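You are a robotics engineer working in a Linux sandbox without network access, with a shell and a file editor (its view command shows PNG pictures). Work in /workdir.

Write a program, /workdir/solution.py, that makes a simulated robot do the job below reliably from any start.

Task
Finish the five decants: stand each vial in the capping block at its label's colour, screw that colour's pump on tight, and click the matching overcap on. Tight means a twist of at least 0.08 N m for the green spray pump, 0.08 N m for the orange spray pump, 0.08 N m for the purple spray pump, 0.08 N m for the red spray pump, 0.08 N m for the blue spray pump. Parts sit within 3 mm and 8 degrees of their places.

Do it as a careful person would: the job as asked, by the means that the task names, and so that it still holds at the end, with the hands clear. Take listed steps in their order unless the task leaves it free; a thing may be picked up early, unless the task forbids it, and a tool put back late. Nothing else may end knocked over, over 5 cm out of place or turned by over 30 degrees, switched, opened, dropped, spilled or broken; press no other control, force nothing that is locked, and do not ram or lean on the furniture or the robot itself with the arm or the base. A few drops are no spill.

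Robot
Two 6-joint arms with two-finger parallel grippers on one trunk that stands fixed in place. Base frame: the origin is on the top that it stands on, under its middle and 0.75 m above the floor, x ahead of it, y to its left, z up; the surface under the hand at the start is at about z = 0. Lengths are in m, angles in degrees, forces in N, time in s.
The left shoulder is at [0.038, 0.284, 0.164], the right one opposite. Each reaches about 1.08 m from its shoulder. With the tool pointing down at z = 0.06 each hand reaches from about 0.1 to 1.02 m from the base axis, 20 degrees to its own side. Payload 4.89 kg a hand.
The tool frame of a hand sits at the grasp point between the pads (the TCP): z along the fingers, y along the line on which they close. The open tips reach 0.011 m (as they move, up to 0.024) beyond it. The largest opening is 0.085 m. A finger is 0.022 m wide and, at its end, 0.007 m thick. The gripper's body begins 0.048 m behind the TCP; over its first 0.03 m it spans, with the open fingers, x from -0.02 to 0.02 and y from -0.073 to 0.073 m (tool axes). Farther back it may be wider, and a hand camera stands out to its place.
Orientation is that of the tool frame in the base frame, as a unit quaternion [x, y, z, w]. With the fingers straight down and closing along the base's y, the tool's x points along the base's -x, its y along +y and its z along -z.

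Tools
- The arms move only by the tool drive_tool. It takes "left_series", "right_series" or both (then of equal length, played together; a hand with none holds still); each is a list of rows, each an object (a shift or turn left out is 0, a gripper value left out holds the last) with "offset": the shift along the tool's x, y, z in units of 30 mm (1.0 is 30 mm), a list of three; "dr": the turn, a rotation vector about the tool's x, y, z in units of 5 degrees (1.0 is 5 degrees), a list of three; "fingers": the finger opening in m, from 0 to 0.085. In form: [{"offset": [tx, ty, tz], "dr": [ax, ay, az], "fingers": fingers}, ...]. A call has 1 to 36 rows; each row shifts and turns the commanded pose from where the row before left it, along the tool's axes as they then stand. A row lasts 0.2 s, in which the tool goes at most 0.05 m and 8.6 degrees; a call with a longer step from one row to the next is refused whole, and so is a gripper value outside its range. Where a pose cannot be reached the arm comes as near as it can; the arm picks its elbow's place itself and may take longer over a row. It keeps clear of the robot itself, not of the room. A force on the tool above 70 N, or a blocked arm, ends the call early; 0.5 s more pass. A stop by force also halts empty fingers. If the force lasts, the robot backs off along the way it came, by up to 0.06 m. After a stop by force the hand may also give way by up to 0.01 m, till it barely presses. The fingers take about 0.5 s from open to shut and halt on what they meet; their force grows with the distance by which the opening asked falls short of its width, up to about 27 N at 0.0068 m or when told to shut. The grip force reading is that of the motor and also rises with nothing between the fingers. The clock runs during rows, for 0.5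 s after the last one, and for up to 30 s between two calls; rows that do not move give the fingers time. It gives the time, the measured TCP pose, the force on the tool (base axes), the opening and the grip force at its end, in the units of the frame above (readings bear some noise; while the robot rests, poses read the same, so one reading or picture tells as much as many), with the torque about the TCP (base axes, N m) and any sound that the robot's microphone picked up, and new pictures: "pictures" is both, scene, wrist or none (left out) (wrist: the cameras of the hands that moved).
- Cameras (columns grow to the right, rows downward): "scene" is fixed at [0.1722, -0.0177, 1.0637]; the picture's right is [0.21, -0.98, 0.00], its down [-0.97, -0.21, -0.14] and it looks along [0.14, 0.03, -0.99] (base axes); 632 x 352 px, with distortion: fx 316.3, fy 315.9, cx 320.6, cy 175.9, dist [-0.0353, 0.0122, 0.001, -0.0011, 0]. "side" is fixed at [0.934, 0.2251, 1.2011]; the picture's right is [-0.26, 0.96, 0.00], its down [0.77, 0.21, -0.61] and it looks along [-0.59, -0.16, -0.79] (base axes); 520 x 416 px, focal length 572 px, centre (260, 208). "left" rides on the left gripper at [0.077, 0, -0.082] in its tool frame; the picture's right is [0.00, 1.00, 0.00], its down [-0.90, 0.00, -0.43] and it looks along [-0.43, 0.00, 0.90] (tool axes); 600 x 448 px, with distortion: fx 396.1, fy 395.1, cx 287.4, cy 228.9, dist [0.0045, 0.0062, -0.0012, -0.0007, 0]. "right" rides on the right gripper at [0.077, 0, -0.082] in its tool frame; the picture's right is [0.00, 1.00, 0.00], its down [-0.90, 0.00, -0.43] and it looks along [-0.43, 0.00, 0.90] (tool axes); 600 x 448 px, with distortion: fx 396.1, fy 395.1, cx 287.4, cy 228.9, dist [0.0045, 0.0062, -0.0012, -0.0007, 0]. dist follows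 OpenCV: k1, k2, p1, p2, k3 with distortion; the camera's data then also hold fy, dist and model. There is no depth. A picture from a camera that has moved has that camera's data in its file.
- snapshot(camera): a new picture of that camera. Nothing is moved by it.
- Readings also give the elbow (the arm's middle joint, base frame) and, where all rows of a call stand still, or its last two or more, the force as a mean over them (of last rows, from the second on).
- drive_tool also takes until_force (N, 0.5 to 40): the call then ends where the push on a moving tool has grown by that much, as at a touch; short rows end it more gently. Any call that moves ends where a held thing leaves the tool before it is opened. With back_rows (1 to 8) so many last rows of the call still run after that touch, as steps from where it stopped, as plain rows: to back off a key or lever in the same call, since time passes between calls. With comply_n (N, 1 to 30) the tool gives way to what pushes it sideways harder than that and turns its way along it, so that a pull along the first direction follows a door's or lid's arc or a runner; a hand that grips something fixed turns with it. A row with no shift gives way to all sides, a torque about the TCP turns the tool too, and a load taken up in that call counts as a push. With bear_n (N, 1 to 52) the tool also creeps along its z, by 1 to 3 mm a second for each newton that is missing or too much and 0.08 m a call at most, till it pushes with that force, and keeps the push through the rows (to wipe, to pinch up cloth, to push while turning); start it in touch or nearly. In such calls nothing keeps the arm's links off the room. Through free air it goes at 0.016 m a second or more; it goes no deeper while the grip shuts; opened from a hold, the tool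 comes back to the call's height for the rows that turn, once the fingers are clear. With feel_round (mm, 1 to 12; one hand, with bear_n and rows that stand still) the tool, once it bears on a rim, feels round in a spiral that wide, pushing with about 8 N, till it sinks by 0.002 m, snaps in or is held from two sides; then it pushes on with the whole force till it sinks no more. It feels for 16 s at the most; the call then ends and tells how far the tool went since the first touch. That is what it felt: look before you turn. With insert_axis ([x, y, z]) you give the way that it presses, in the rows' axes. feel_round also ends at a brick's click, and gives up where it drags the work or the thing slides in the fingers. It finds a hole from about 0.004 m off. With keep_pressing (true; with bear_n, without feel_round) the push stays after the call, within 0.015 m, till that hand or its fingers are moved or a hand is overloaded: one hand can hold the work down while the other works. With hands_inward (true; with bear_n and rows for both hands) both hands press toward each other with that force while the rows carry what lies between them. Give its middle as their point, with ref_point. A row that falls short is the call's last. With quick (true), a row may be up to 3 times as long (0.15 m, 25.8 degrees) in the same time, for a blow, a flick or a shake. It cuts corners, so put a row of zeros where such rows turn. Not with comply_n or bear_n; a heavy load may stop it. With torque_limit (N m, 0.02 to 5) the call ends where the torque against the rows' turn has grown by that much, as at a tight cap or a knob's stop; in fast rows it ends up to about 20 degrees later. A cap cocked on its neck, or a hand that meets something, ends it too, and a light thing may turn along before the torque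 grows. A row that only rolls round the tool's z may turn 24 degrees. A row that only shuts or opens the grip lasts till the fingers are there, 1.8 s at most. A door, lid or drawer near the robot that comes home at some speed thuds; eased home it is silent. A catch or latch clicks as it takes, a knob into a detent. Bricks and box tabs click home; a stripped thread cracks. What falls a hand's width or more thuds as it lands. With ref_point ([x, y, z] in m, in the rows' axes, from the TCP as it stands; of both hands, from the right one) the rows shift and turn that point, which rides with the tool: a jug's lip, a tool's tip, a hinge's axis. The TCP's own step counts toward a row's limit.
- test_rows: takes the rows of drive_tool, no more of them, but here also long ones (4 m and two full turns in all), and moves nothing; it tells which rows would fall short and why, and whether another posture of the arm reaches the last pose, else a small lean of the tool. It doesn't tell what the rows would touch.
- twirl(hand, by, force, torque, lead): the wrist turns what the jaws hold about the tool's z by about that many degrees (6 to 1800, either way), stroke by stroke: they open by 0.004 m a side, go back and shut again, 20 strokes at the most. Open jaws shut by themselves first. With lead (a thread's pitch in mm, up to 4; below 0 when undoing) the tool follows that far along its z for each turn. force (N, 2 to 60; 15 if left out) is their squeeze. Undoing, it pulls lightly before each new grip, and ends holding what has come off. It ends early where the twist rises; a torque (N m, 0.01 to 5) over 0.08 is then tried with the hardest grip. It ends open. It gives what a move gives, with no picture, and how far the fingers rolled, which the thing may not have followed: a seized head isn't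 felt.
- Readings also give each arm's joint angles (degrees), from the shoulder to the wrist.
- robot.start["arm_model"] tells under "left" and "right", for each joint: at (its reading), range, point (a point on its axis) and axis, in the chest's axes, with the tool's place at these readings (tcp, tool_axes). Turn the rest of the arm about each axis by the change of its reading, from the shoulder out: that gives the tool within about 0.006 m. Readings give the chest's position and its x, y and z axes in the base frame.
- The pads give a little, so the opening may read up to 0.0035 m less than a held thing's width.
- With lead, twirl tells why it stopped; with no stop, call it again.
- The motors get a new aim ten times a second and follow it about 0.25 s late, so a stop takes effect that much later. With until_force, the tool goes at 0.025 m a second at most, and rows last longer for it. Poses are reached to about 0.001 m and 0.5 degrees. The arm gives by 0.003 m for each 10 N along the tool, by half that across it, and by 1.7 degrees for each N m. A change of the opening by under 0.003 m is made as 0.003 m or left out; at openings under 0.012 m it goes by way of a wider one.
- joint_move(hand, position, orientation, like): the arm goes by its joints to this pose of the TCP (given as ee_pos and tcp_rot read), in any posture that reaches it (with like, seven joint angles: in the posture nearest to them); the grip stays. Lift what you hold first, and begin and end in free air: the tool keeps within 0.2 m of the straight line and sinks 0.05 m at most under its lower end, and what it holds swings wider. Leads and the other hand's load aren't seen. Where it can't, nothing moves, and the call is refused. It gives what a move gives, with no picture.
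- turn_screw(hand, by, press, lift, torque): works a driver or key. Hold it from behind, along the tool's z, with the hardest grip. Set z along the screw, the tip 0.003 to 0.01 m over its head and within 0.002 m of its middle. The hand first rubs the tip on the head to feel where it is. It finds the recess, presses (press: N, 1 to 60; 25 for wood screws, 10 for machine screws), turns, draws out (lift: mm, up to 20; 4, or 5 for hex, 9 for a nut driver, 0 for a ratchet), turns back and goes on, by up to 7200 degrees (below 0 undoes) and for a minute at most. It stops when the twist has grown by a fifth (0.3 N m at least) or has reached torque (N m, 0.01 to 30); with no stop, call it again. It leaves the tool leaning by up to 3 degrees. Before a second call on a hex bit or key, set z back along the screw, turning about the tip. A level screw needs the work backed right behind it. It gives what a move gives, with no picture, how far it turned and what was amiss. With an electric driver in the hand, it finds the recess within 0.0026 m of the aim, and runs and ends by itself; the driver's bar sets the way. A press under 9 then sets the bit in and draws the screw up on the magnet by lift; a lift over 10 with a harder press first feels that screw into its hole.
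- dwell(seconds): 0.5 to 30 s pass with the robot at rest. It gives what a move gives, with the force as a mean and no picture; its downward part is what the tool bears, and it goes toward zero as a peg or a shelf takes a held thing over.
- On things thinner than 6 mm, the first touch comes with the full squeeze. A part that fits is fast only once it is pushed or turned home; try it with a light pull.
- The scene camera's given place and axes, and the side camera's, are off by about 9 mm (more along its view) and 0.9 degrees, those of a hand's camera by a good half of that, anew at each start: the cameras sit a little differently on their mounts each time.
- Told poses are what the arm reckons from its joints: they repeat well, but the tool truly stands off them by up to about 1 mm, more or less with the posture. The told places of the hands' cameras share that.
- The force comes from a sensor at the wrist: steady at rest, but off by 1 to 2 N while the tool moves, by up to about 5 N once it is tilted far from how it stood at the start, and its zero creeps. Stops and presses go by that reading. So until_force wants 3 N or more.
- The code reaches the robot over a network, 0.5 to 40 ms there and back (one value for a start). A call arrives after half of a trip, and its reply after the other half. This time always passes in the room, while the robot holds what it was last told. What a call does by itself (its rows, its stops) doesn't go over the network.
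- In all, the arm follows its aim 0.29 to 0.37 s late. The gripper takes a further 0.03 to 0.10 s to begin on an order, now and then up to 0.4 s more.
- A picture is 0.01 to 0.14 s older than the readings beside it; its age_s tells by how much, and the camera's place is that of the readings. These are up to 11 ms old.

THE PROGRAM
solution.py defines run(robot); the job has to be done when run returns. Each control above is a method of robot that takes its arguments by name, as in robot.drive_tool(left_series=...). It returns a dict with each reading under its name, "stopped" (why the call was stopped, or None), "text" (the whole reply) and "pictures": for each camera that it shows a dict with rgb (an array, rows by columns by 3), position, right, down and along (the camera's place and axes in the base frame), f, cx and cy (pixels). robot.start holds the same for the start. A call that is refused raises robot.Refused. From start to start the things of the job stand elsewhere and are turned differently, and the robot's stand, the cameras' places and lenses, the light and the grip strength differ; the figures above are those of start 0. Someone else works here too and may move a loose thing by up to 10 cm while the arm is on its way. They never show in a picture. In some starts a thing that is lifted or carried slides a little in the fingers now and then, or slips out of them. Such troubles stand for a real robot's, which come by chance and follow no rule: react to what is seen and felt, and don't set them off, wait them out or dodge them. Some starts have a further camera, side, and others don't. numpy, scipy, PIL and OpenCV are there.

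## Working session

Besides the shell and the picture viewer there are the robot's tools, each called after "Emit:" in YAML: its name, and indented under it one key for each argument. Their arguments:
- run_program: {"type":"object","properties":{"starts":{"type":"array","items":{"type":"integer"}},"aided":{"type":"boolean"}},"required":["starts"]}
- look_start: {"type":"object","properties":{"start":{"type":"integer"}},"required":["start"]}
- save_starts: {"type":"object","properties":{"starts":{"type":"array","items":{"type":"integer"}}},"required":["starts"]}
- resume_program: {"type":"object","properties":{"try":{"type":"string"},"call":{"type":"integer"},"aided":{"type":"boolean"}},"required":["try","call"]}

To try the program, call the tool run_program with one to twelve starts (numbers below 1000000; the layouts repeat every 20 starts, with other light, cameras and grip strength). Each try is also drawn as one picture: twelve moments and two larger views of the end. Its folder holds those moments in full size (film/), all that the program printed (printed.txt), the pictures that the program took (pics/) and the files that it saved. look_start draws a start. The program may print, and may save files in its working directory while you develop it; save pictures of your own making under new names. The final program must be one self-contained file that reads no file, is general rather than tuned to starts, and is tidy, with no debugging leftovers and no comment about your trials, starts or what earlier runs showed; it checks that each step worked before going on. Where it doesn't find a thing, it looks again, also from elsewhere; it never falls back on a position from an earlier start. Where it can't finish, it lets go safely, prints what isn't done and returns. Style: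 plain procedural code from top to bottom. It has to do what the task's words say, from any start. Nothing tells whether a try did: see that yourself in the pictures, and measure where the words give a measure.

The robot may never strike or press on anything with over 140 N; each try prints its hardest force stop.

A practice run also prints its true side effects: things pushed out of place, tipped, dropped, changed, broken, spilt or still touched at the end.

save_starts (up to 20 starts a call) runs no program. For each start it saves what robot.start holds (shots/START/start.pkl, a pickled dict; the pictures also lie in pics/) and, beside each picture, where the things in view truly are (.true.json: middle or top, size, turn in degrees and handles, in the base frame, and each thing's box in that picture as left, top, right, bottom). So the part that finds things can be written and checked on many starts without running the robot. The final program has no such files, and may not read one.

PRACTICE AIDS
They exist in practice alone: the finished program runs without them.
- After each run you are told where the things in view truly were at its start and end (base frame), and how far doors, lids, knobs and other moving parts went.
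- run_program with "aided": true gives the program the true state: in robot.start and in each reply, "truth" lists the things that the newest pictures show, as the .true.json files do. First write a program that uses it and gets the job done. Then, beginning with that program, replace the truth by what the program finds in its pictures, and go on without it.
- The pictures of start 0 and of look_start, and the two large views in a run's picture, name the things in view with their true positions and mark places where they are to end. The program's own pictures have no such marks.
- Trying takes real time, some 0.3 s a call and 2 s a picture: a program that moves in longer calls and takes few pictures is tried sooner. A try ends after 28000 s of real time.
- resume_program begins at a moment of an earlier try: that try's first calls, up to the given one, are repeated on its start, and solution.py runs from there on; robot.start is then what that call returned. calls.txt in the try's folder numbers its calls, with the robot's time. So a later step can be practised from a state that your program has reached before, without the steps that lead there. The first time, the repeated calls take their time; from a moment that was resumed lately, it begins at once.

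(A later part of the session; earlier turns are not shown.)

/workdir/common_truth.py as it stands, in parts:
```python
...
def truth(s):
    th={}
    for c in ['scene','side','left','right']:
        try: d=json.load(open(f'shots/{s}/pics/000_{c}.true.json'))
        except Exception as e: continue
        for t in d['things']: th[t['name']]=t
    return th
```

View /workdir/v/a.png

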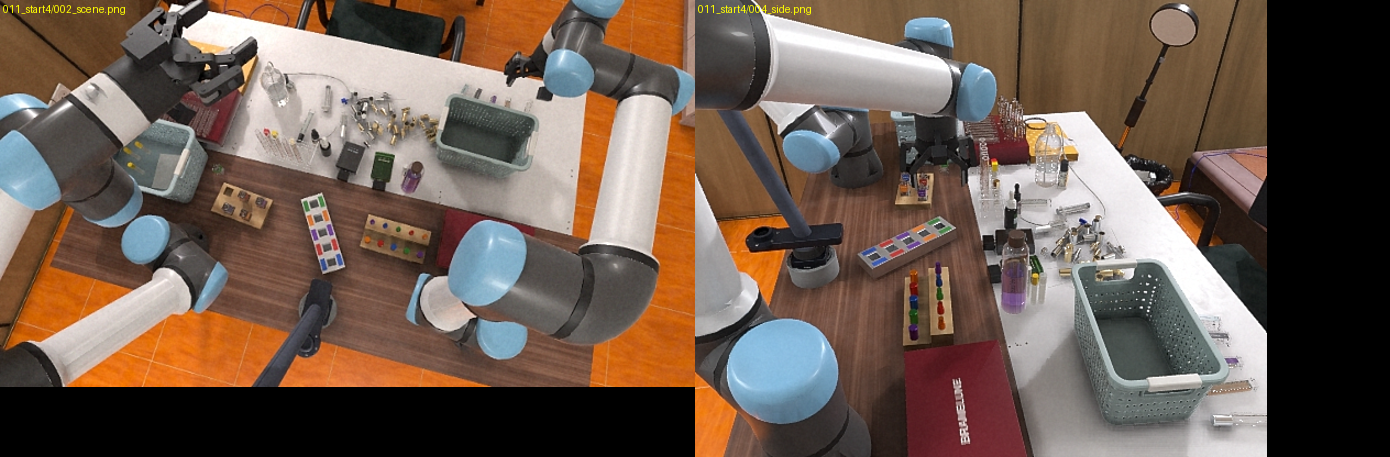

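```bash
cd /workdir; ls; cat lib0.py; cat cam0.py
```

```text
cal0_left.pkl
cal0_right.pkl
cam0.py
common_truth.py
fk.py
grid.py
lib0.py
mont.py
pics
runs
shots
solution.py
start0
t1.py
t2.py
t3.py
t4.py
v
import numpy as np, pickle, json, os
from scipy.spatial.transform import Rotation as Rot
S={}
LOG=open('log.txt','w')
def log(*a): print(*a,file=LOG,flush=True)
def R_of(yaw,tilt=0,roll=0):
    return Rot.from_euler('z',yaw,degrees=True)*Rot.from_euler('x',180,degrees=True)*Rot.from_euler('y',tilt,degrees=True)*Rot.from_euler('x',roll,degrees=True)
def pose(h):
    r=S['r']; return np.array(r[h+'_ee_pos']),Rot.from_quat(r[h+'_tcp_rot'])
CMD={}
def rows(h,p,R,f=None,step=0.04):
    p0,R0=CMD[h]
    rv=(R0.inv()*R).as_rotvec(); n=int(max(1,np.ceil(np.linalg.norm(p-p0)/step),np.ceil(np.degrees(np.linalg.norm(rv))/8)))
    out=[]
    for i in range(n):
        Ri=R0*Rot.from_rotvec(rv*i/n)
        row={'offset':list(Ri.inv().apply((p-p0)/n)/0.03),'dr':list(np.degrees(rv)/n/5)}
        if f is not None: row['fingers']=f
        out.append(row)
    return out
def brief(h,r,tag=''):
    p,R=np.array(r[h+'_ee_pos']),Rot.from_quat(r[h+'_tcp_rot']); M=R.as_matrix()
    extra=[l for l in r['text'].split('\n') if not l.startswith(('left_','right_','chest','clock','stopped')) and 'joints allow' not in l]
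    log(f"#{S['n']} {r['clock']:.1f} {tag} {h[0]} p={np.round(p*1000,1).tolist()} yaw={np.degrees(np.arctan2(M[1,0],M[0,0])):.1f} z={np.round(np.degrees(M[:2,2]),1).tolist()} F={r[h+'_ft_force']} T={r[h+'_wrist_torque']} w={r[h+'_grip_width']} g={r[h+'_gripper_force']} {r['stopped'] or ''} {extra or ''}")
def took(h,r,tag):
    S['r']=r; keep(r,tag); brief(h,r,tag); return r
def drive(h,rw,tag='',**k):
    p,R=CMD[h]
    for row in rw:
        p=p+R.apply(np.array(row.get('offset',[0,0,0]))*0.03); R=R*Rot.from_rotvec(np.radians(row.get('dr',[0,0,0]))*5)
    r=took(h,S['robot'].drive_tool(**{h+'_series':rw},**k),tag)
    m,M=pose(h)
    if r['stopped'] or np.linalg.norm(m-p)>0.003 or 'bear_n' in k: CMD[h]=(m,M)
    else: CMD[h]=(p+0.25*(m-p),R*Rot.from_rotvec(0.25*(R.inv()*M).as_rotvec()))
    return r
def keep(r,tag):
    S['n']=S.get('n',0)+1
    if r.get('pictures'):
        pickle.dump(r,open(f"r{S['n']:03d}_{tag.replace(' ','_')}.pkl",'wb'))
def go(h,p,R,f=None,pic=None,tag='',step=0.04,still=0,**k):
    if pic: k['pictures']=pic
    return drive(h,rows(h,np.array(p,float),R,f,step)+[{}]*still,tag+str(np.round(np.array(p)*1000).astype(int).tolist()).replace(' ',''),**k)
def snap(c,tag='snap'):
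    r=S['robot'].snapshot(camera=c); keep(r,tag); return r
def twirl(h,**k):
    r=took(h,S['robot'].twirl(hand=h,**k),'twirl'); CMD[h]=pose(h); return r
def tru(r,*names):
    for t in r.get('truth',[]):
        if any(n in t['name'] for n in names): log('     T',t['name'],t['centre'],t['yaw'],t['tilt'],t['foot_top_z'])
def aim(h,c,yaw,dist,tilt=0,up=0.15,tag='v',f=None):
    R=R_of(yaw,tilt)
    cam=np.array([0.077,0,-0.082]); al=np.array([-0.429,0,0.903]); dn=np.array([-0.903,0,-0.429])
    return go(h,np.array(c)-R.apply(cam+dist*(al-up*dn)),R,f,pic='wrist',tag=tag,still=1)
def init(robot):
    S['robot']=robot; S['r']=robot.start
    S['T']={t['name']:t for t in robot.start.get('truth',[])}
    for h in('left','right'): CMD[h]=pose(h)
def pocket(k,b=(0.1947,0.1107,119.3)):
    a=np.radians(b[2]); return np.array(b[:2])+(k-2)*0.043*np.array([np.cos(a),np.sin(a)])
def test(h,*poses):
    p0,R0=CMD[h]; rw=[]
    for p,R in poses:
        rw.append({'offset':list(R0.inv().apply(np.array(p)-p0)/0.03),'dr':list(np.degrees((R0.inv()*R).as_rotvec())/5)}); p0,R0=np.array(p),R
    return S['robot'].test_rows(**{h+'_series':rw})
import numpy as np, cv2, pickle, glob
from scipy.spatial.transform import Rotation as Rot
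from scipy.optimize import least_squares
def camR(p):
    M=np.stack([p['right'],p['down'],p['along']],1); u,_,vt=np.linalg.svd(M); return u@vt
def corrected(p,c):
    R=camR(p); q=dict(p); q['position']=np.array(p['position'])+R@c[:3]
    R=R@Rot.from_rotvec(c[3:6]).as_matrix(); q['right'],q['down'],q['along']=R.T; return q
def proj(p,P):
    d=P-np.array(p['position']); x=d@p['right'];y=d@p['down'];z=d@p['along']
    x=x/z;y=y/z
    if 'dist' in p:
        k1,k2,p1,p2,k3=p['dist']; r2=x*x+y*y; f=1+k1*r2+k2*r2*r2
        x,y=x*f+2*p1*x*y+p2*(r2+2*x*x),y*f+p1*(r2+2*y*y)+2*p2*x*y
    return np.stack([p['f']*x+p['cx'],p.get('fy',p['f'])*y+p['cy']],-1)
def ray(p,uv):
    K=np.array([[p['f'],0,p['cx']],[0,p.get('fy',p['f']),p['cy']],[0,0,1]])
    n=cv2.undistortPoints(np.array(uv,float).reshape(-1,1,2),K,np.array(p.get('dist',np.zeros(5)),float)).reshape(-1,2)
    d=n[:,:1]*p['right']+n[:,1:]*p['down']+p['along']; return d
def onz(p,uv,z):
    d=ray(p,uv); return p['position']+d*((z-p['position'][2])/d[:,2:])
def tri(obs):
    A=np.zeros((3,3));b=np.zeros(3)
    for p,uv in obs:
        d=ray(p,uv)[0]; d/=np.linalg.norm(d); M=np.eye(3)-np.outer(d,d); A+=M;b+=M@p['position']
    return np.linalg.solve(A,b)
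def rect(p,c,yaw,z,w,h,res):
    U,V=np.meshgrid(np.arange(-w,w+1e-9,res),np.arange(-h,h+1e-9,res))
    a=np.radians(yaw); P=np.stack([c[0]+U*np.cos(a)+V*np.sin(a),c[1]+U*np.sin(a)-V*np.cos(a),0*U+z],-1)
    uv=proj(p,P).astype('f4'); return cv2.remap(p['rgb'],uv[...,0],uv[...,1],cv2.INTER_CUBIC)
import json
from PIL import Image
def load(f,cal=None):
    p={k:(np.array(v) if isinstance(v,list) else v) for k,v in json.load(open(f+'.json')).items()}
    p['rgb']=np.array(Image.open(f+'.png').convert('RGB'))
    return corrected(p,cal[:6]) if cal is not None else p
```

```bash
cd /workdir; cat t2.py; cat t4.py; cat common_truth.py; cat mont.py; cat grid.py; cat fk.py; ls runs; ls runs/011*/ runs/011*/pics | head -60
```

```text
from cam0 import *
import sys
V=[]
for f in sorted(glob.glob('runs/003_start0/r0*.pkl')):
    r=pickle.load(open(f,'rb'))
    for h,p in r['pictures'].items():
        if h in('left','right') and ('_v' in f or '010' in f): V.append((h,p,r))
def model(g):
    pitch,off,L,W=g; P=[];T=[]
    for k in range(5):
        for s in(-1,1):
            cx,cy=(k-2)*pitch,s*off
            for t in np.linspace(-.7,.7,6):
                for e in(-1,1): P.append([cx+t*L,cy+e*W,0]);T.append([1,0,0])
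            for t in np.linspace(-.5,.5,3):
                for e in(-1,1): P.append([cx+e*L,cy+t*W,0]);T.append([0,1,0])
    return np.array(P),np.array(T,float)
def place(P,b):
    return Rot.from_euler('z',b[3]).apply(P)+b[:3]
def measure(p,P,T,reach):
    uv=proj(p,P); t=proj(p,P+1e-4*T)-uv; t/=np.linalg.norm(t,axis=1,keepdims=True); n=t[:,::-1]*[1,-1]
    s=np.arange(-reach,reach+.01,0.25)
    G=uv[:,None,None]+s[None,:,None,None]*n[:,None,None]+np.arange(-2,3)[None,None,:,None]*t[:,None,None]
    im=p['rgb'].astype('f4'); G=G.astype('f4').reshape(len(P),-1,2)
    pr=cv2.remap(im,G[...,0],G[...,1],cv2.INTER_LINEAR).reshape(len(P),len(s),5,3).mean(2)
    ch=pr-pr.mean(2,keepdims=True)
    g=np.linalg.norm(ch[:,8:]-ch[:,:-8],axis=2); i=g.argmax(1); 
    w=np.clip(g-0.6*g.max(1,keepdims=True),0,None)*(abs(np.arange(g.shape[1])-i[:,None])<10); pos=(w*s[4:-4]).sum(1)/(w.sum(1)+1e-9)
    ok=(uv[:,0]>8)&(uv[:,0]<592)&(uv[:,1]>8)&(uv[:,1]<290)&(g.max(1)>8)&(i>1)&(i<g.shape[1]-2)
    return uv+pos[:,None]*n,n,ok
def blobs(p):
    im=cv2.GaussianBlur(p['rgb'],(0,0),0.7); hsv=cv2.cvtColor(im,cv2.COLOR_RGB2HSV_FULL).astype(float)
    H=hsv[...,0]*360/256;Sa=hsv[...,1]/255
    out=[]
    for k,(lo,hi) in enumerate([(90,150),(15,40),(255,290),(345,370),(205,235)]):
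        m=(((H-lo)%360)<(hi-lo))&(Sa>(0.35 if k in(0,2,4) else 0.55))
        n,lab,st,ce=cv2.connectedComponentsWithStats(m.astype('u1'))
        for i in range(1,n):
            if st[i,4]>150 and st[i,1]>0 and st[i,1]+st[i,3]<295: out.append((k,ce[i]))
    return out
for hand in('left','right'):
    W=[v for v in V if v[0]==hand]
    x=np.r_[np.zeros(6),0.195,0.111,0.032,np.radians(119),0.0432,0.0225,0.016,0.00625]
    obs=[]
    for h,p,r in W:
        for k,c in blobs(p):
            for s in(-1,1):
                Q=np.array([[(k-2)*0.0432,s*0.0225,0]])
                if np.linalg.norm(onz(p,c,0.032)-place(Q,x[6:10]))<0.013: obs.append((p,Q,c))
    f=lambda y:np.r_[np.concatenate([(proj(corrected(p,y[:6]),place(Q,y[6:10]))-c).ravel() for p,Q,c in obs]),y[:3]/0.005,(y[8]-0.032)/0.002]
    x[:10]=least_squares(f,x[:10],loss='soft_l1',x_scale=1e-3).x
    for reach in(5,3,3):
        P,T=model(x[10:]); M=[measure(corrected(p,x[:6]),place(P,x[6:10]),Rot.from_euler('z',x[9]).apply(T),reach) for h,p,r in W]
        def f(y):
            Q=place(model(y[10:])[0],y[6:10])
            return np.concatenate([((proj(corrected(p,y[:6]),Q)-uv)*n).sum(1)[ok] for (h,p,r),(uv,n,ok) in zip(W,M)]+[[(y[8]-0.032)/0.0002]])
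        s=least_squares(f,x,loss='soft_l1',f_scale=0.5,x_scale=1e-3); x=s.x
        print(hand,np.round(x[:3]*1e3,2),np.round(np.degrees(x[3:6]),2),np.round(x[6:9]*1e3,2),np.degrees(x[9]).round(2),np.round(x[10:]*1e3,2),np.median(abs(s.fun)))
    pickle.dump(x,open(f'cal0_{hand}.pkl','wb'))
    for (h,p,r),(uv,n,ok) in zip(W,M):
        q=corrected(p,x[:6]); 
        s=least_squares(lambda b:((proj(q,place(P,b))-uv)*n).sum(1)[ok],x[6:10],loss='soft_l1',f_scale=0.3,x_scale=1e-3)
        print('   ',ok.sum(),np.round((s.x-x[6:10])[:3]*1e3,2),np.degrees(s.x[3]-x[9]).round(2),np.median(abs(s.fun)).round(3),p['age_s'])
from cam0 import *
np.set_printoptions(precision=1,suppress=True)
c=pickle.load(open('cal0_left.pkl','rb'))
p=load('runs/006_start0/pics/028_left',c)
# side-on rectification on the vertical plane through the axis, facing the camera
def side(p,xy,z0,z1,w=0.014,res=0.00008):
    d=np.array(xy)-p['position'][:2]; d/=np.linalg.norm(d); t=np.array([d[1],-d[0]])
    U,Z=np.meshgrid(np.arange(-w,w,res),np.arange(z1,z0,-res))
    P=np.stack([xy[0]+U*t[0],xy[1]+U*t[1],Z],-1); uv=proj(p,P).astype('f4')
    im=cv2.remap(p['rgb'],uv[...,0],uv[...,1],cv2.INTER_CUBIC); im=(255*(im/255)**0.6).astype('u1')
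    for z in np.arange(z0,z1,0.005):
        y=int((z1-z)/res)-1; im[y,::6]=(0,255,255); cv2.putText(im,f'{z*1e3:.0f}',(0,y),0,0.4,(255,255,0))
    for u in np.arange(-0.01,0.011,0.005): im[::6,int((u+w)/res)]=(0,255,255)
    el=np.degrees(np.arctan2(p['position'][2]-(z0+z1)/2,np.linalg.norm(np.array(xy)-p['position'][:2]))); print('elev',el)
    return im
if __name__=='__main__':
    ims=[side(p,xy,0.01,0.075) for xy in [(0.289,-0.039),(0.287,-0.076),(0.24,-0.036),(0.235,-0.11)]]
    q=load('runs/004_start0/pics/009_left',c)
    ims.append(side(q,(0.232,0.406),0.01,0.075,w=0.02))
    Image.fromarray(np.hstack(ims)).save('v/a.png')
import json,pickle
def truth(s):
    th={}
    for c in ['scene','side','left','right']:
        try: d=json.load(open(f'shots/{s}/pics/000_{c}.true.json'))
        except Exception as e: continue
        for t in d['things']: th[t['name']]=t
    return th
import sys
from PIL import Image, ImageDraw
# mont.py out cols scale [crop l,t,r,b|-] files...
out,cols,sc,crop=sys.argv[1],int(sys.argv[2]),float(sys.argv[3]),sys.argv[4]
fs=sys.argv[5:]
ims=[]
for f in fs:
    im=Image.open(f).convert('RGB')
    if crop!='-': im=im.crop(tuple(map(int,crop.split(','))))
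    im=im.resize((int(im.width*sc),int(im.height*sc)),Image.BICUBIC)
    ImageDraw.Draw(im).text((3,3),f.replace('runs/','').replace('pics/','')[-34:],fill=(255,255,0))
    ims.append(im)
w=max(i.width for i in ims);h=max(i.height for i in ims)
W=Image.new('RGB',(w*cols,h*((len(ims)+cols-1)//cols)))
for k,im in enumerate(ims): W.paste(im,((k%cols)*w,(k//cols)*h))
W.save(out)
import sys
from PIL import Image, ImageDraw
out=sys.argv[1]; sc=float(sys.argv[2]); ims=[]
for a in sys.argv[3:]:
    f,c=a.split(':'); l,t,r,b=map(int,c.split(','))
    im=Image.open(f).convert('RGB').crop((l,t,r,b)); im=im.point(lambda v:int(255*(v/255)**0.75)).resize((int((r-l)*sc),int((b-t)*sc)),Image.BICUBIC); d=ImageDraw.Draw(im)
    st=50 if sc<3 else 20
    for x in range(-(-l//st)*st,r,st):
        d.text(((x+.5-l)*sc,0),str(x),fill=(255,255,0))
        for y in range(-(-t//st)*st,b,st):
            X,Y=(x+.5-l)*sc,(y+.5-t)*sc; d.line([X-3,Y,X+3,Y],fill=(0,255,255)); d.line([X,Y-3,X,Y+3],fill=(0,255,255))
    for y in range(-(-t//st)*st,b,st): d.text((0,(y+.5-t)*sc),str(y),fill=(255,255,0))
    ims.append(im)
W=Image.new('RGB',(sum(i.width for i in ims),max(i.height for i in ims))); x=0
for i in ims: W.paste(i,(x,0)); x+=i.width
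W.save(out)
import numpy as np,pickle
from scipy.spatial.transform import Rotation as Rot
AM=pickle.load(open('shots/0/start.pkl','rb'))['arm_model']
def fk(h,q):
    m=AM[h]; p=np.array(m['tcp']); R=np.array(m['tool_axes']).T
    for i in reversed(range(7)):
        Q=Rot.from_rotvec(np.array(m['axis'][i])*np.radians(q[i]-m['at'][i])).as_matrix()
        p=Q@(p-m['point'][i])+m['point'][i]; R=Q@R
    return p+[0,0,0.164],R
if __name__=='__main__':
    np.set_printoptions(precision=3,suppress=True)
    for q in ([25,-42,0,110,158,90,0],[25,-50,0,115,155,90,0],[35,-50,0,115,155,90,0],[25,-45,0,115,140,90,0]):
        p,R=fk('left',q); print(q,p,R[:,2],R[:,0])
002_start0
003_start0
004_start0
005_start0
006_start0
007_start0
008_start0
009_start0
010_start0
011_start4
runs/011_start4/:
calls.txt
film
film.png
log.txt
pics
printed.txt
r002_[330,150,700].pkl
r004_snap.pkl
solution.py

runs/011_start4/pics:
000_left.json
000_left.png
000_right.json
000_right.png
000_scene.json
000_scene.png
000_side.json
000_side.png
002_scene.json
002_scene.png
004_side.json
004_side.png
```

```bash
cd /workdir; python mont.py v/a.png 2 1.4 - start0/pics/000_scene.png start0/pics/000_side.png runs/011_start4/pics/002_scene.png runs/011_start4/pics/004_side.png; ls runs/003_start0/pics runs/004_start0/pics runs/005_start0/pics runs/006_start0/pics | grep png | tr '\n' ' '; python - <<'E'
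from common_truth import *
import numpy as np
for s in range(20):
    t=truth(s)
    if s==0:
        for k,v in t.items(): print(k,{a:b for a,b in v.items() if a not in('name','box')})
E
```

```text
000_left.png 000_right.png 000_scene.png 000_side.png 001_left.png 002_left.png 003_left.png 005_left.png 006_left.png 007_left.png 009_left.png 010_left.png 011_left.png 012_left.png 012_scene.png 013_left.png 014_left.png 016_left.png 017_right.png 045_right.png 046_right.png 048_right.png 049_side.png 000_left.png 000_right.png 000_scene.png 000_side.png 002_right.png 004_right.png 006_left.png 008_left.png 009_left.png 010_side.png 011_left.png 012_left.png 014_left.png 015_left.png 016_left.png 019_left.png 020_left.png 000_left.png 000_right.png 000_scene.png 000_side.png 021_left.png 024_left.png 026_left.png 028_left.png 032_scene.png 034_side.png capping block {'centre': [0.195, 0.111, 0.016], 'size': [0.22, 0.064, 0.032], 'yaw': 119.0, 'tilt': 0, 'foot_top_z': [0.0, 0.032]}
citrus decant vial {'centre': [0.28, 0.434, 0.034], 'size': [0.021, 0.021, 0.055], 'yaw': -89.0, 'tilt': 0, 'foot_top_z': [0.006, 0.061]}
amber decant vial {'centre': [0.233, 0.352, 0.034], 'size': [0.021, 0.021, 0.055], 'yaw': -89.0, 'tilt': 0, 'foot_top_z': [0.006, 0.061]}
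violet decant vial {'centre': [0.281, 0.326, 0.034], 'size': [0.021, 0.021, 0.055], 'yaw': -89.0, 'tilt': 0, 'foot_top_z': [0.006, 0.061]}
cedar decant vial {'centre': [0.281, 0.38, 0.034], 'size': [0.021, 0.021, 0.055], 'yaw': -89.0, 'tilt': 0, 'foot_top_z': [0.006, 0.061]}
marine decant vial {'centre': [0.232, 0.406, 0.034], 'size': [0.021, 0.021, 0.055], 'yaw': -89.0, 'tilt': 0, 'foot_top_z': [0.006, 0.061]}
green spray pump {'centre': [0.285, -0.113, 0.036], 'size': [0.013, 0.013, 0.056], 'yaw': -94.0, 'tilt': 0, 'foot_top_z': [0.008, 0.065]}
green overcap {'centre': [0.233, -0.147, 0.034], 'size': [0.016, 0.016, 0.027], 'yaw': -94.0, 'tilt': 0, 'foot_top_z': [0.02, 0.047]}
orange spray pump {'centre': [0.28, -0.187, 0.036], 'size': [0.013, 0.013, 0.056], 'yaw': -94.0, 'tilt': 0, 'foot_top_z': [0.008, 0.065]}
orange overcap {'centre': [0.24, -0.036, 0.034], 'size': [0.016, 0.016, 0.027], 'yaw': -94.0, 'tilt': 0, 'foot_top_z': [0.02, 0.047]}
purple spray pump {'centre': [0.289, -0.039, 0.036], 'size': [0.013, 0.013, 0.056], 'yaw': -94.0, 'tilt': 0, 'foot_top_z': [0.008, 0.065]}
purple overcap {'centre': [0.23, -0.184, 0.034], 'size': [0.016, 0.016, 0.027], 'yaw': -94.0, 'tilt': 0, 'foot_top_z': [0.02, 0.047]}
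red spray pump {'centre': [0.282, -0.15, 0.036], 'size': [0.013, 0.013, 0.056], 'yaw': -94.0, 'tilt': 0, 'foot_top_z': [0.008, 0.065]}
red overcap {'centre': [0.237, -0.073, 0.034], 'size': [0.016, 0.016, 0.027], 'yaw': -94.0, 'tilt': 0, 'foot_top_z': [0.02, 0.047]}
blue spray pump {'centre': [0.287, -0.076, 0.036], 'size': [0.013, 0.013, 0.056], 'yaw': -94.0, 'tilt': 0, 'foot_top_z': [0.008, 0.065]}
blue overcap {'centre': [0.235, -0.11, 0.034], 'size': [0.016, 0.016, 0.027], 'yaw': -94.0, 'tilt': 0, 'foot_top_z': [0.02, 0.047]}
```

View /workdir/v/a.png

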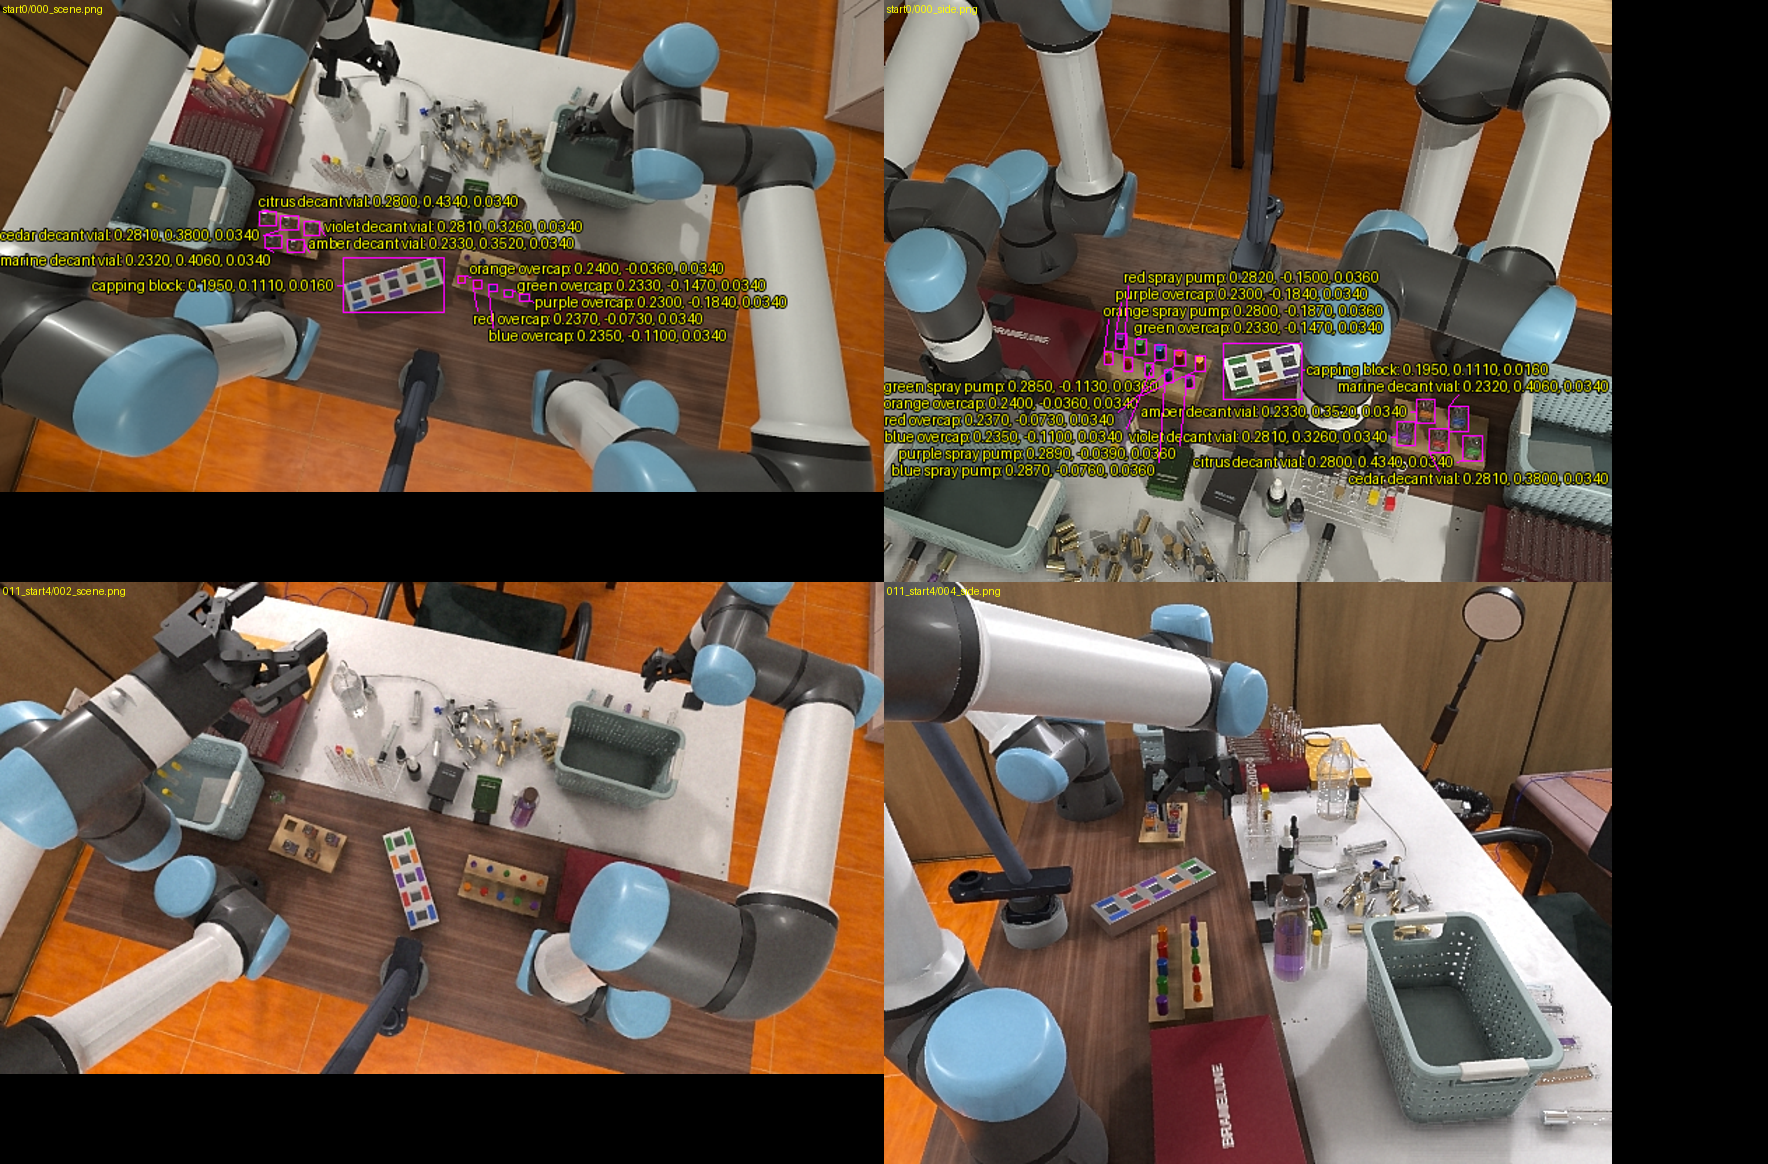

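```bash
cd /workdir; python mont.py v/a.png 3 1.0 - runs/003_start0/pics/{002,005,010,013}_left.png runs/003_start0/pics/0{45,48}_right.png runs/004_start0/pics/00{2,4}_right.png runs/004_start0/pics/0{08,09,12,15}_left.png; cat runs/011_start4/solution.py | tail -30
```

```text
    R=R_of(yaw,tilt)
    cam=np.array([0.077,0,-0.082]); al=np.array([-0.429,0,0.903]); dn=np.array([-0.903,0,-0.429])
    return go(h,np.array(c)-R.apply(cam+dist*(al-up*dn)),R,f,pic='wrist',tag=tag,still=1)
def init(robot):
    S['robot']=robot; S['r']=robot.start
    S['T']={t['name']:t for t in robot.start.get('truth',[])}
    for h in('left','right'): CMD[h]=pose(h)
def pocket(k,b=(0.1947,0.1107,119.3)):
    a=np.radians(b[2]); return np.array(b[:2])+(k-2)*0.043*np.array([np.cos(a),np.sin(a)])
def test(h,*poses):
    p0,R0=CMD[h]; rw=[]
    for p,R in poses:
        rw.append({'offset':list(R0.inv().apply(np.array(p)-p0)/0.03),'dr':list(np.degrees((R0.inv()*R).as_rotvec())/5)}); p0,R0=np.array(p),R
    return S['robot'].test_rows(**{h+'_series':rw})
def run(robot):
    init(robot); L,Rr='left','right'
    go(L,[0.5,0.25,0.45],R_of(180))
    go(L,[0.33,0.15,0.70],R_of(155,-80),pic='scene')
    log(S['r']['left_joint angles'])
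    go(Rr,[0.28,0.0,0.2],R_of(270))
    snap('side')
    def code(r):
        t=r['text']
        if 'every row is in reach' in t: return '.'
        return 'B' if 'body' in t else 'O' if 'other arm' in t else 'x'
    for yaw,lean,z in [(270,-15,.06),(245,-15,.06),(295,-15,.06),(0,-15,.06),(180,15,.06),(270,0,.084),(330,0,.084)]:
        log('right yaw',yaw,'lean',lean,'y=.2...5')
        for x in (0.25,0.22,0.19,0.16,0.13):
            R=R_of(yaw,lean)
            log(x,' '.join(code(test(Rr,([x,y,0.14],R),([x,y,z],R))) for y in (0.2,0.25,0.3,0.35,0.4,0.44,0.48)))
```

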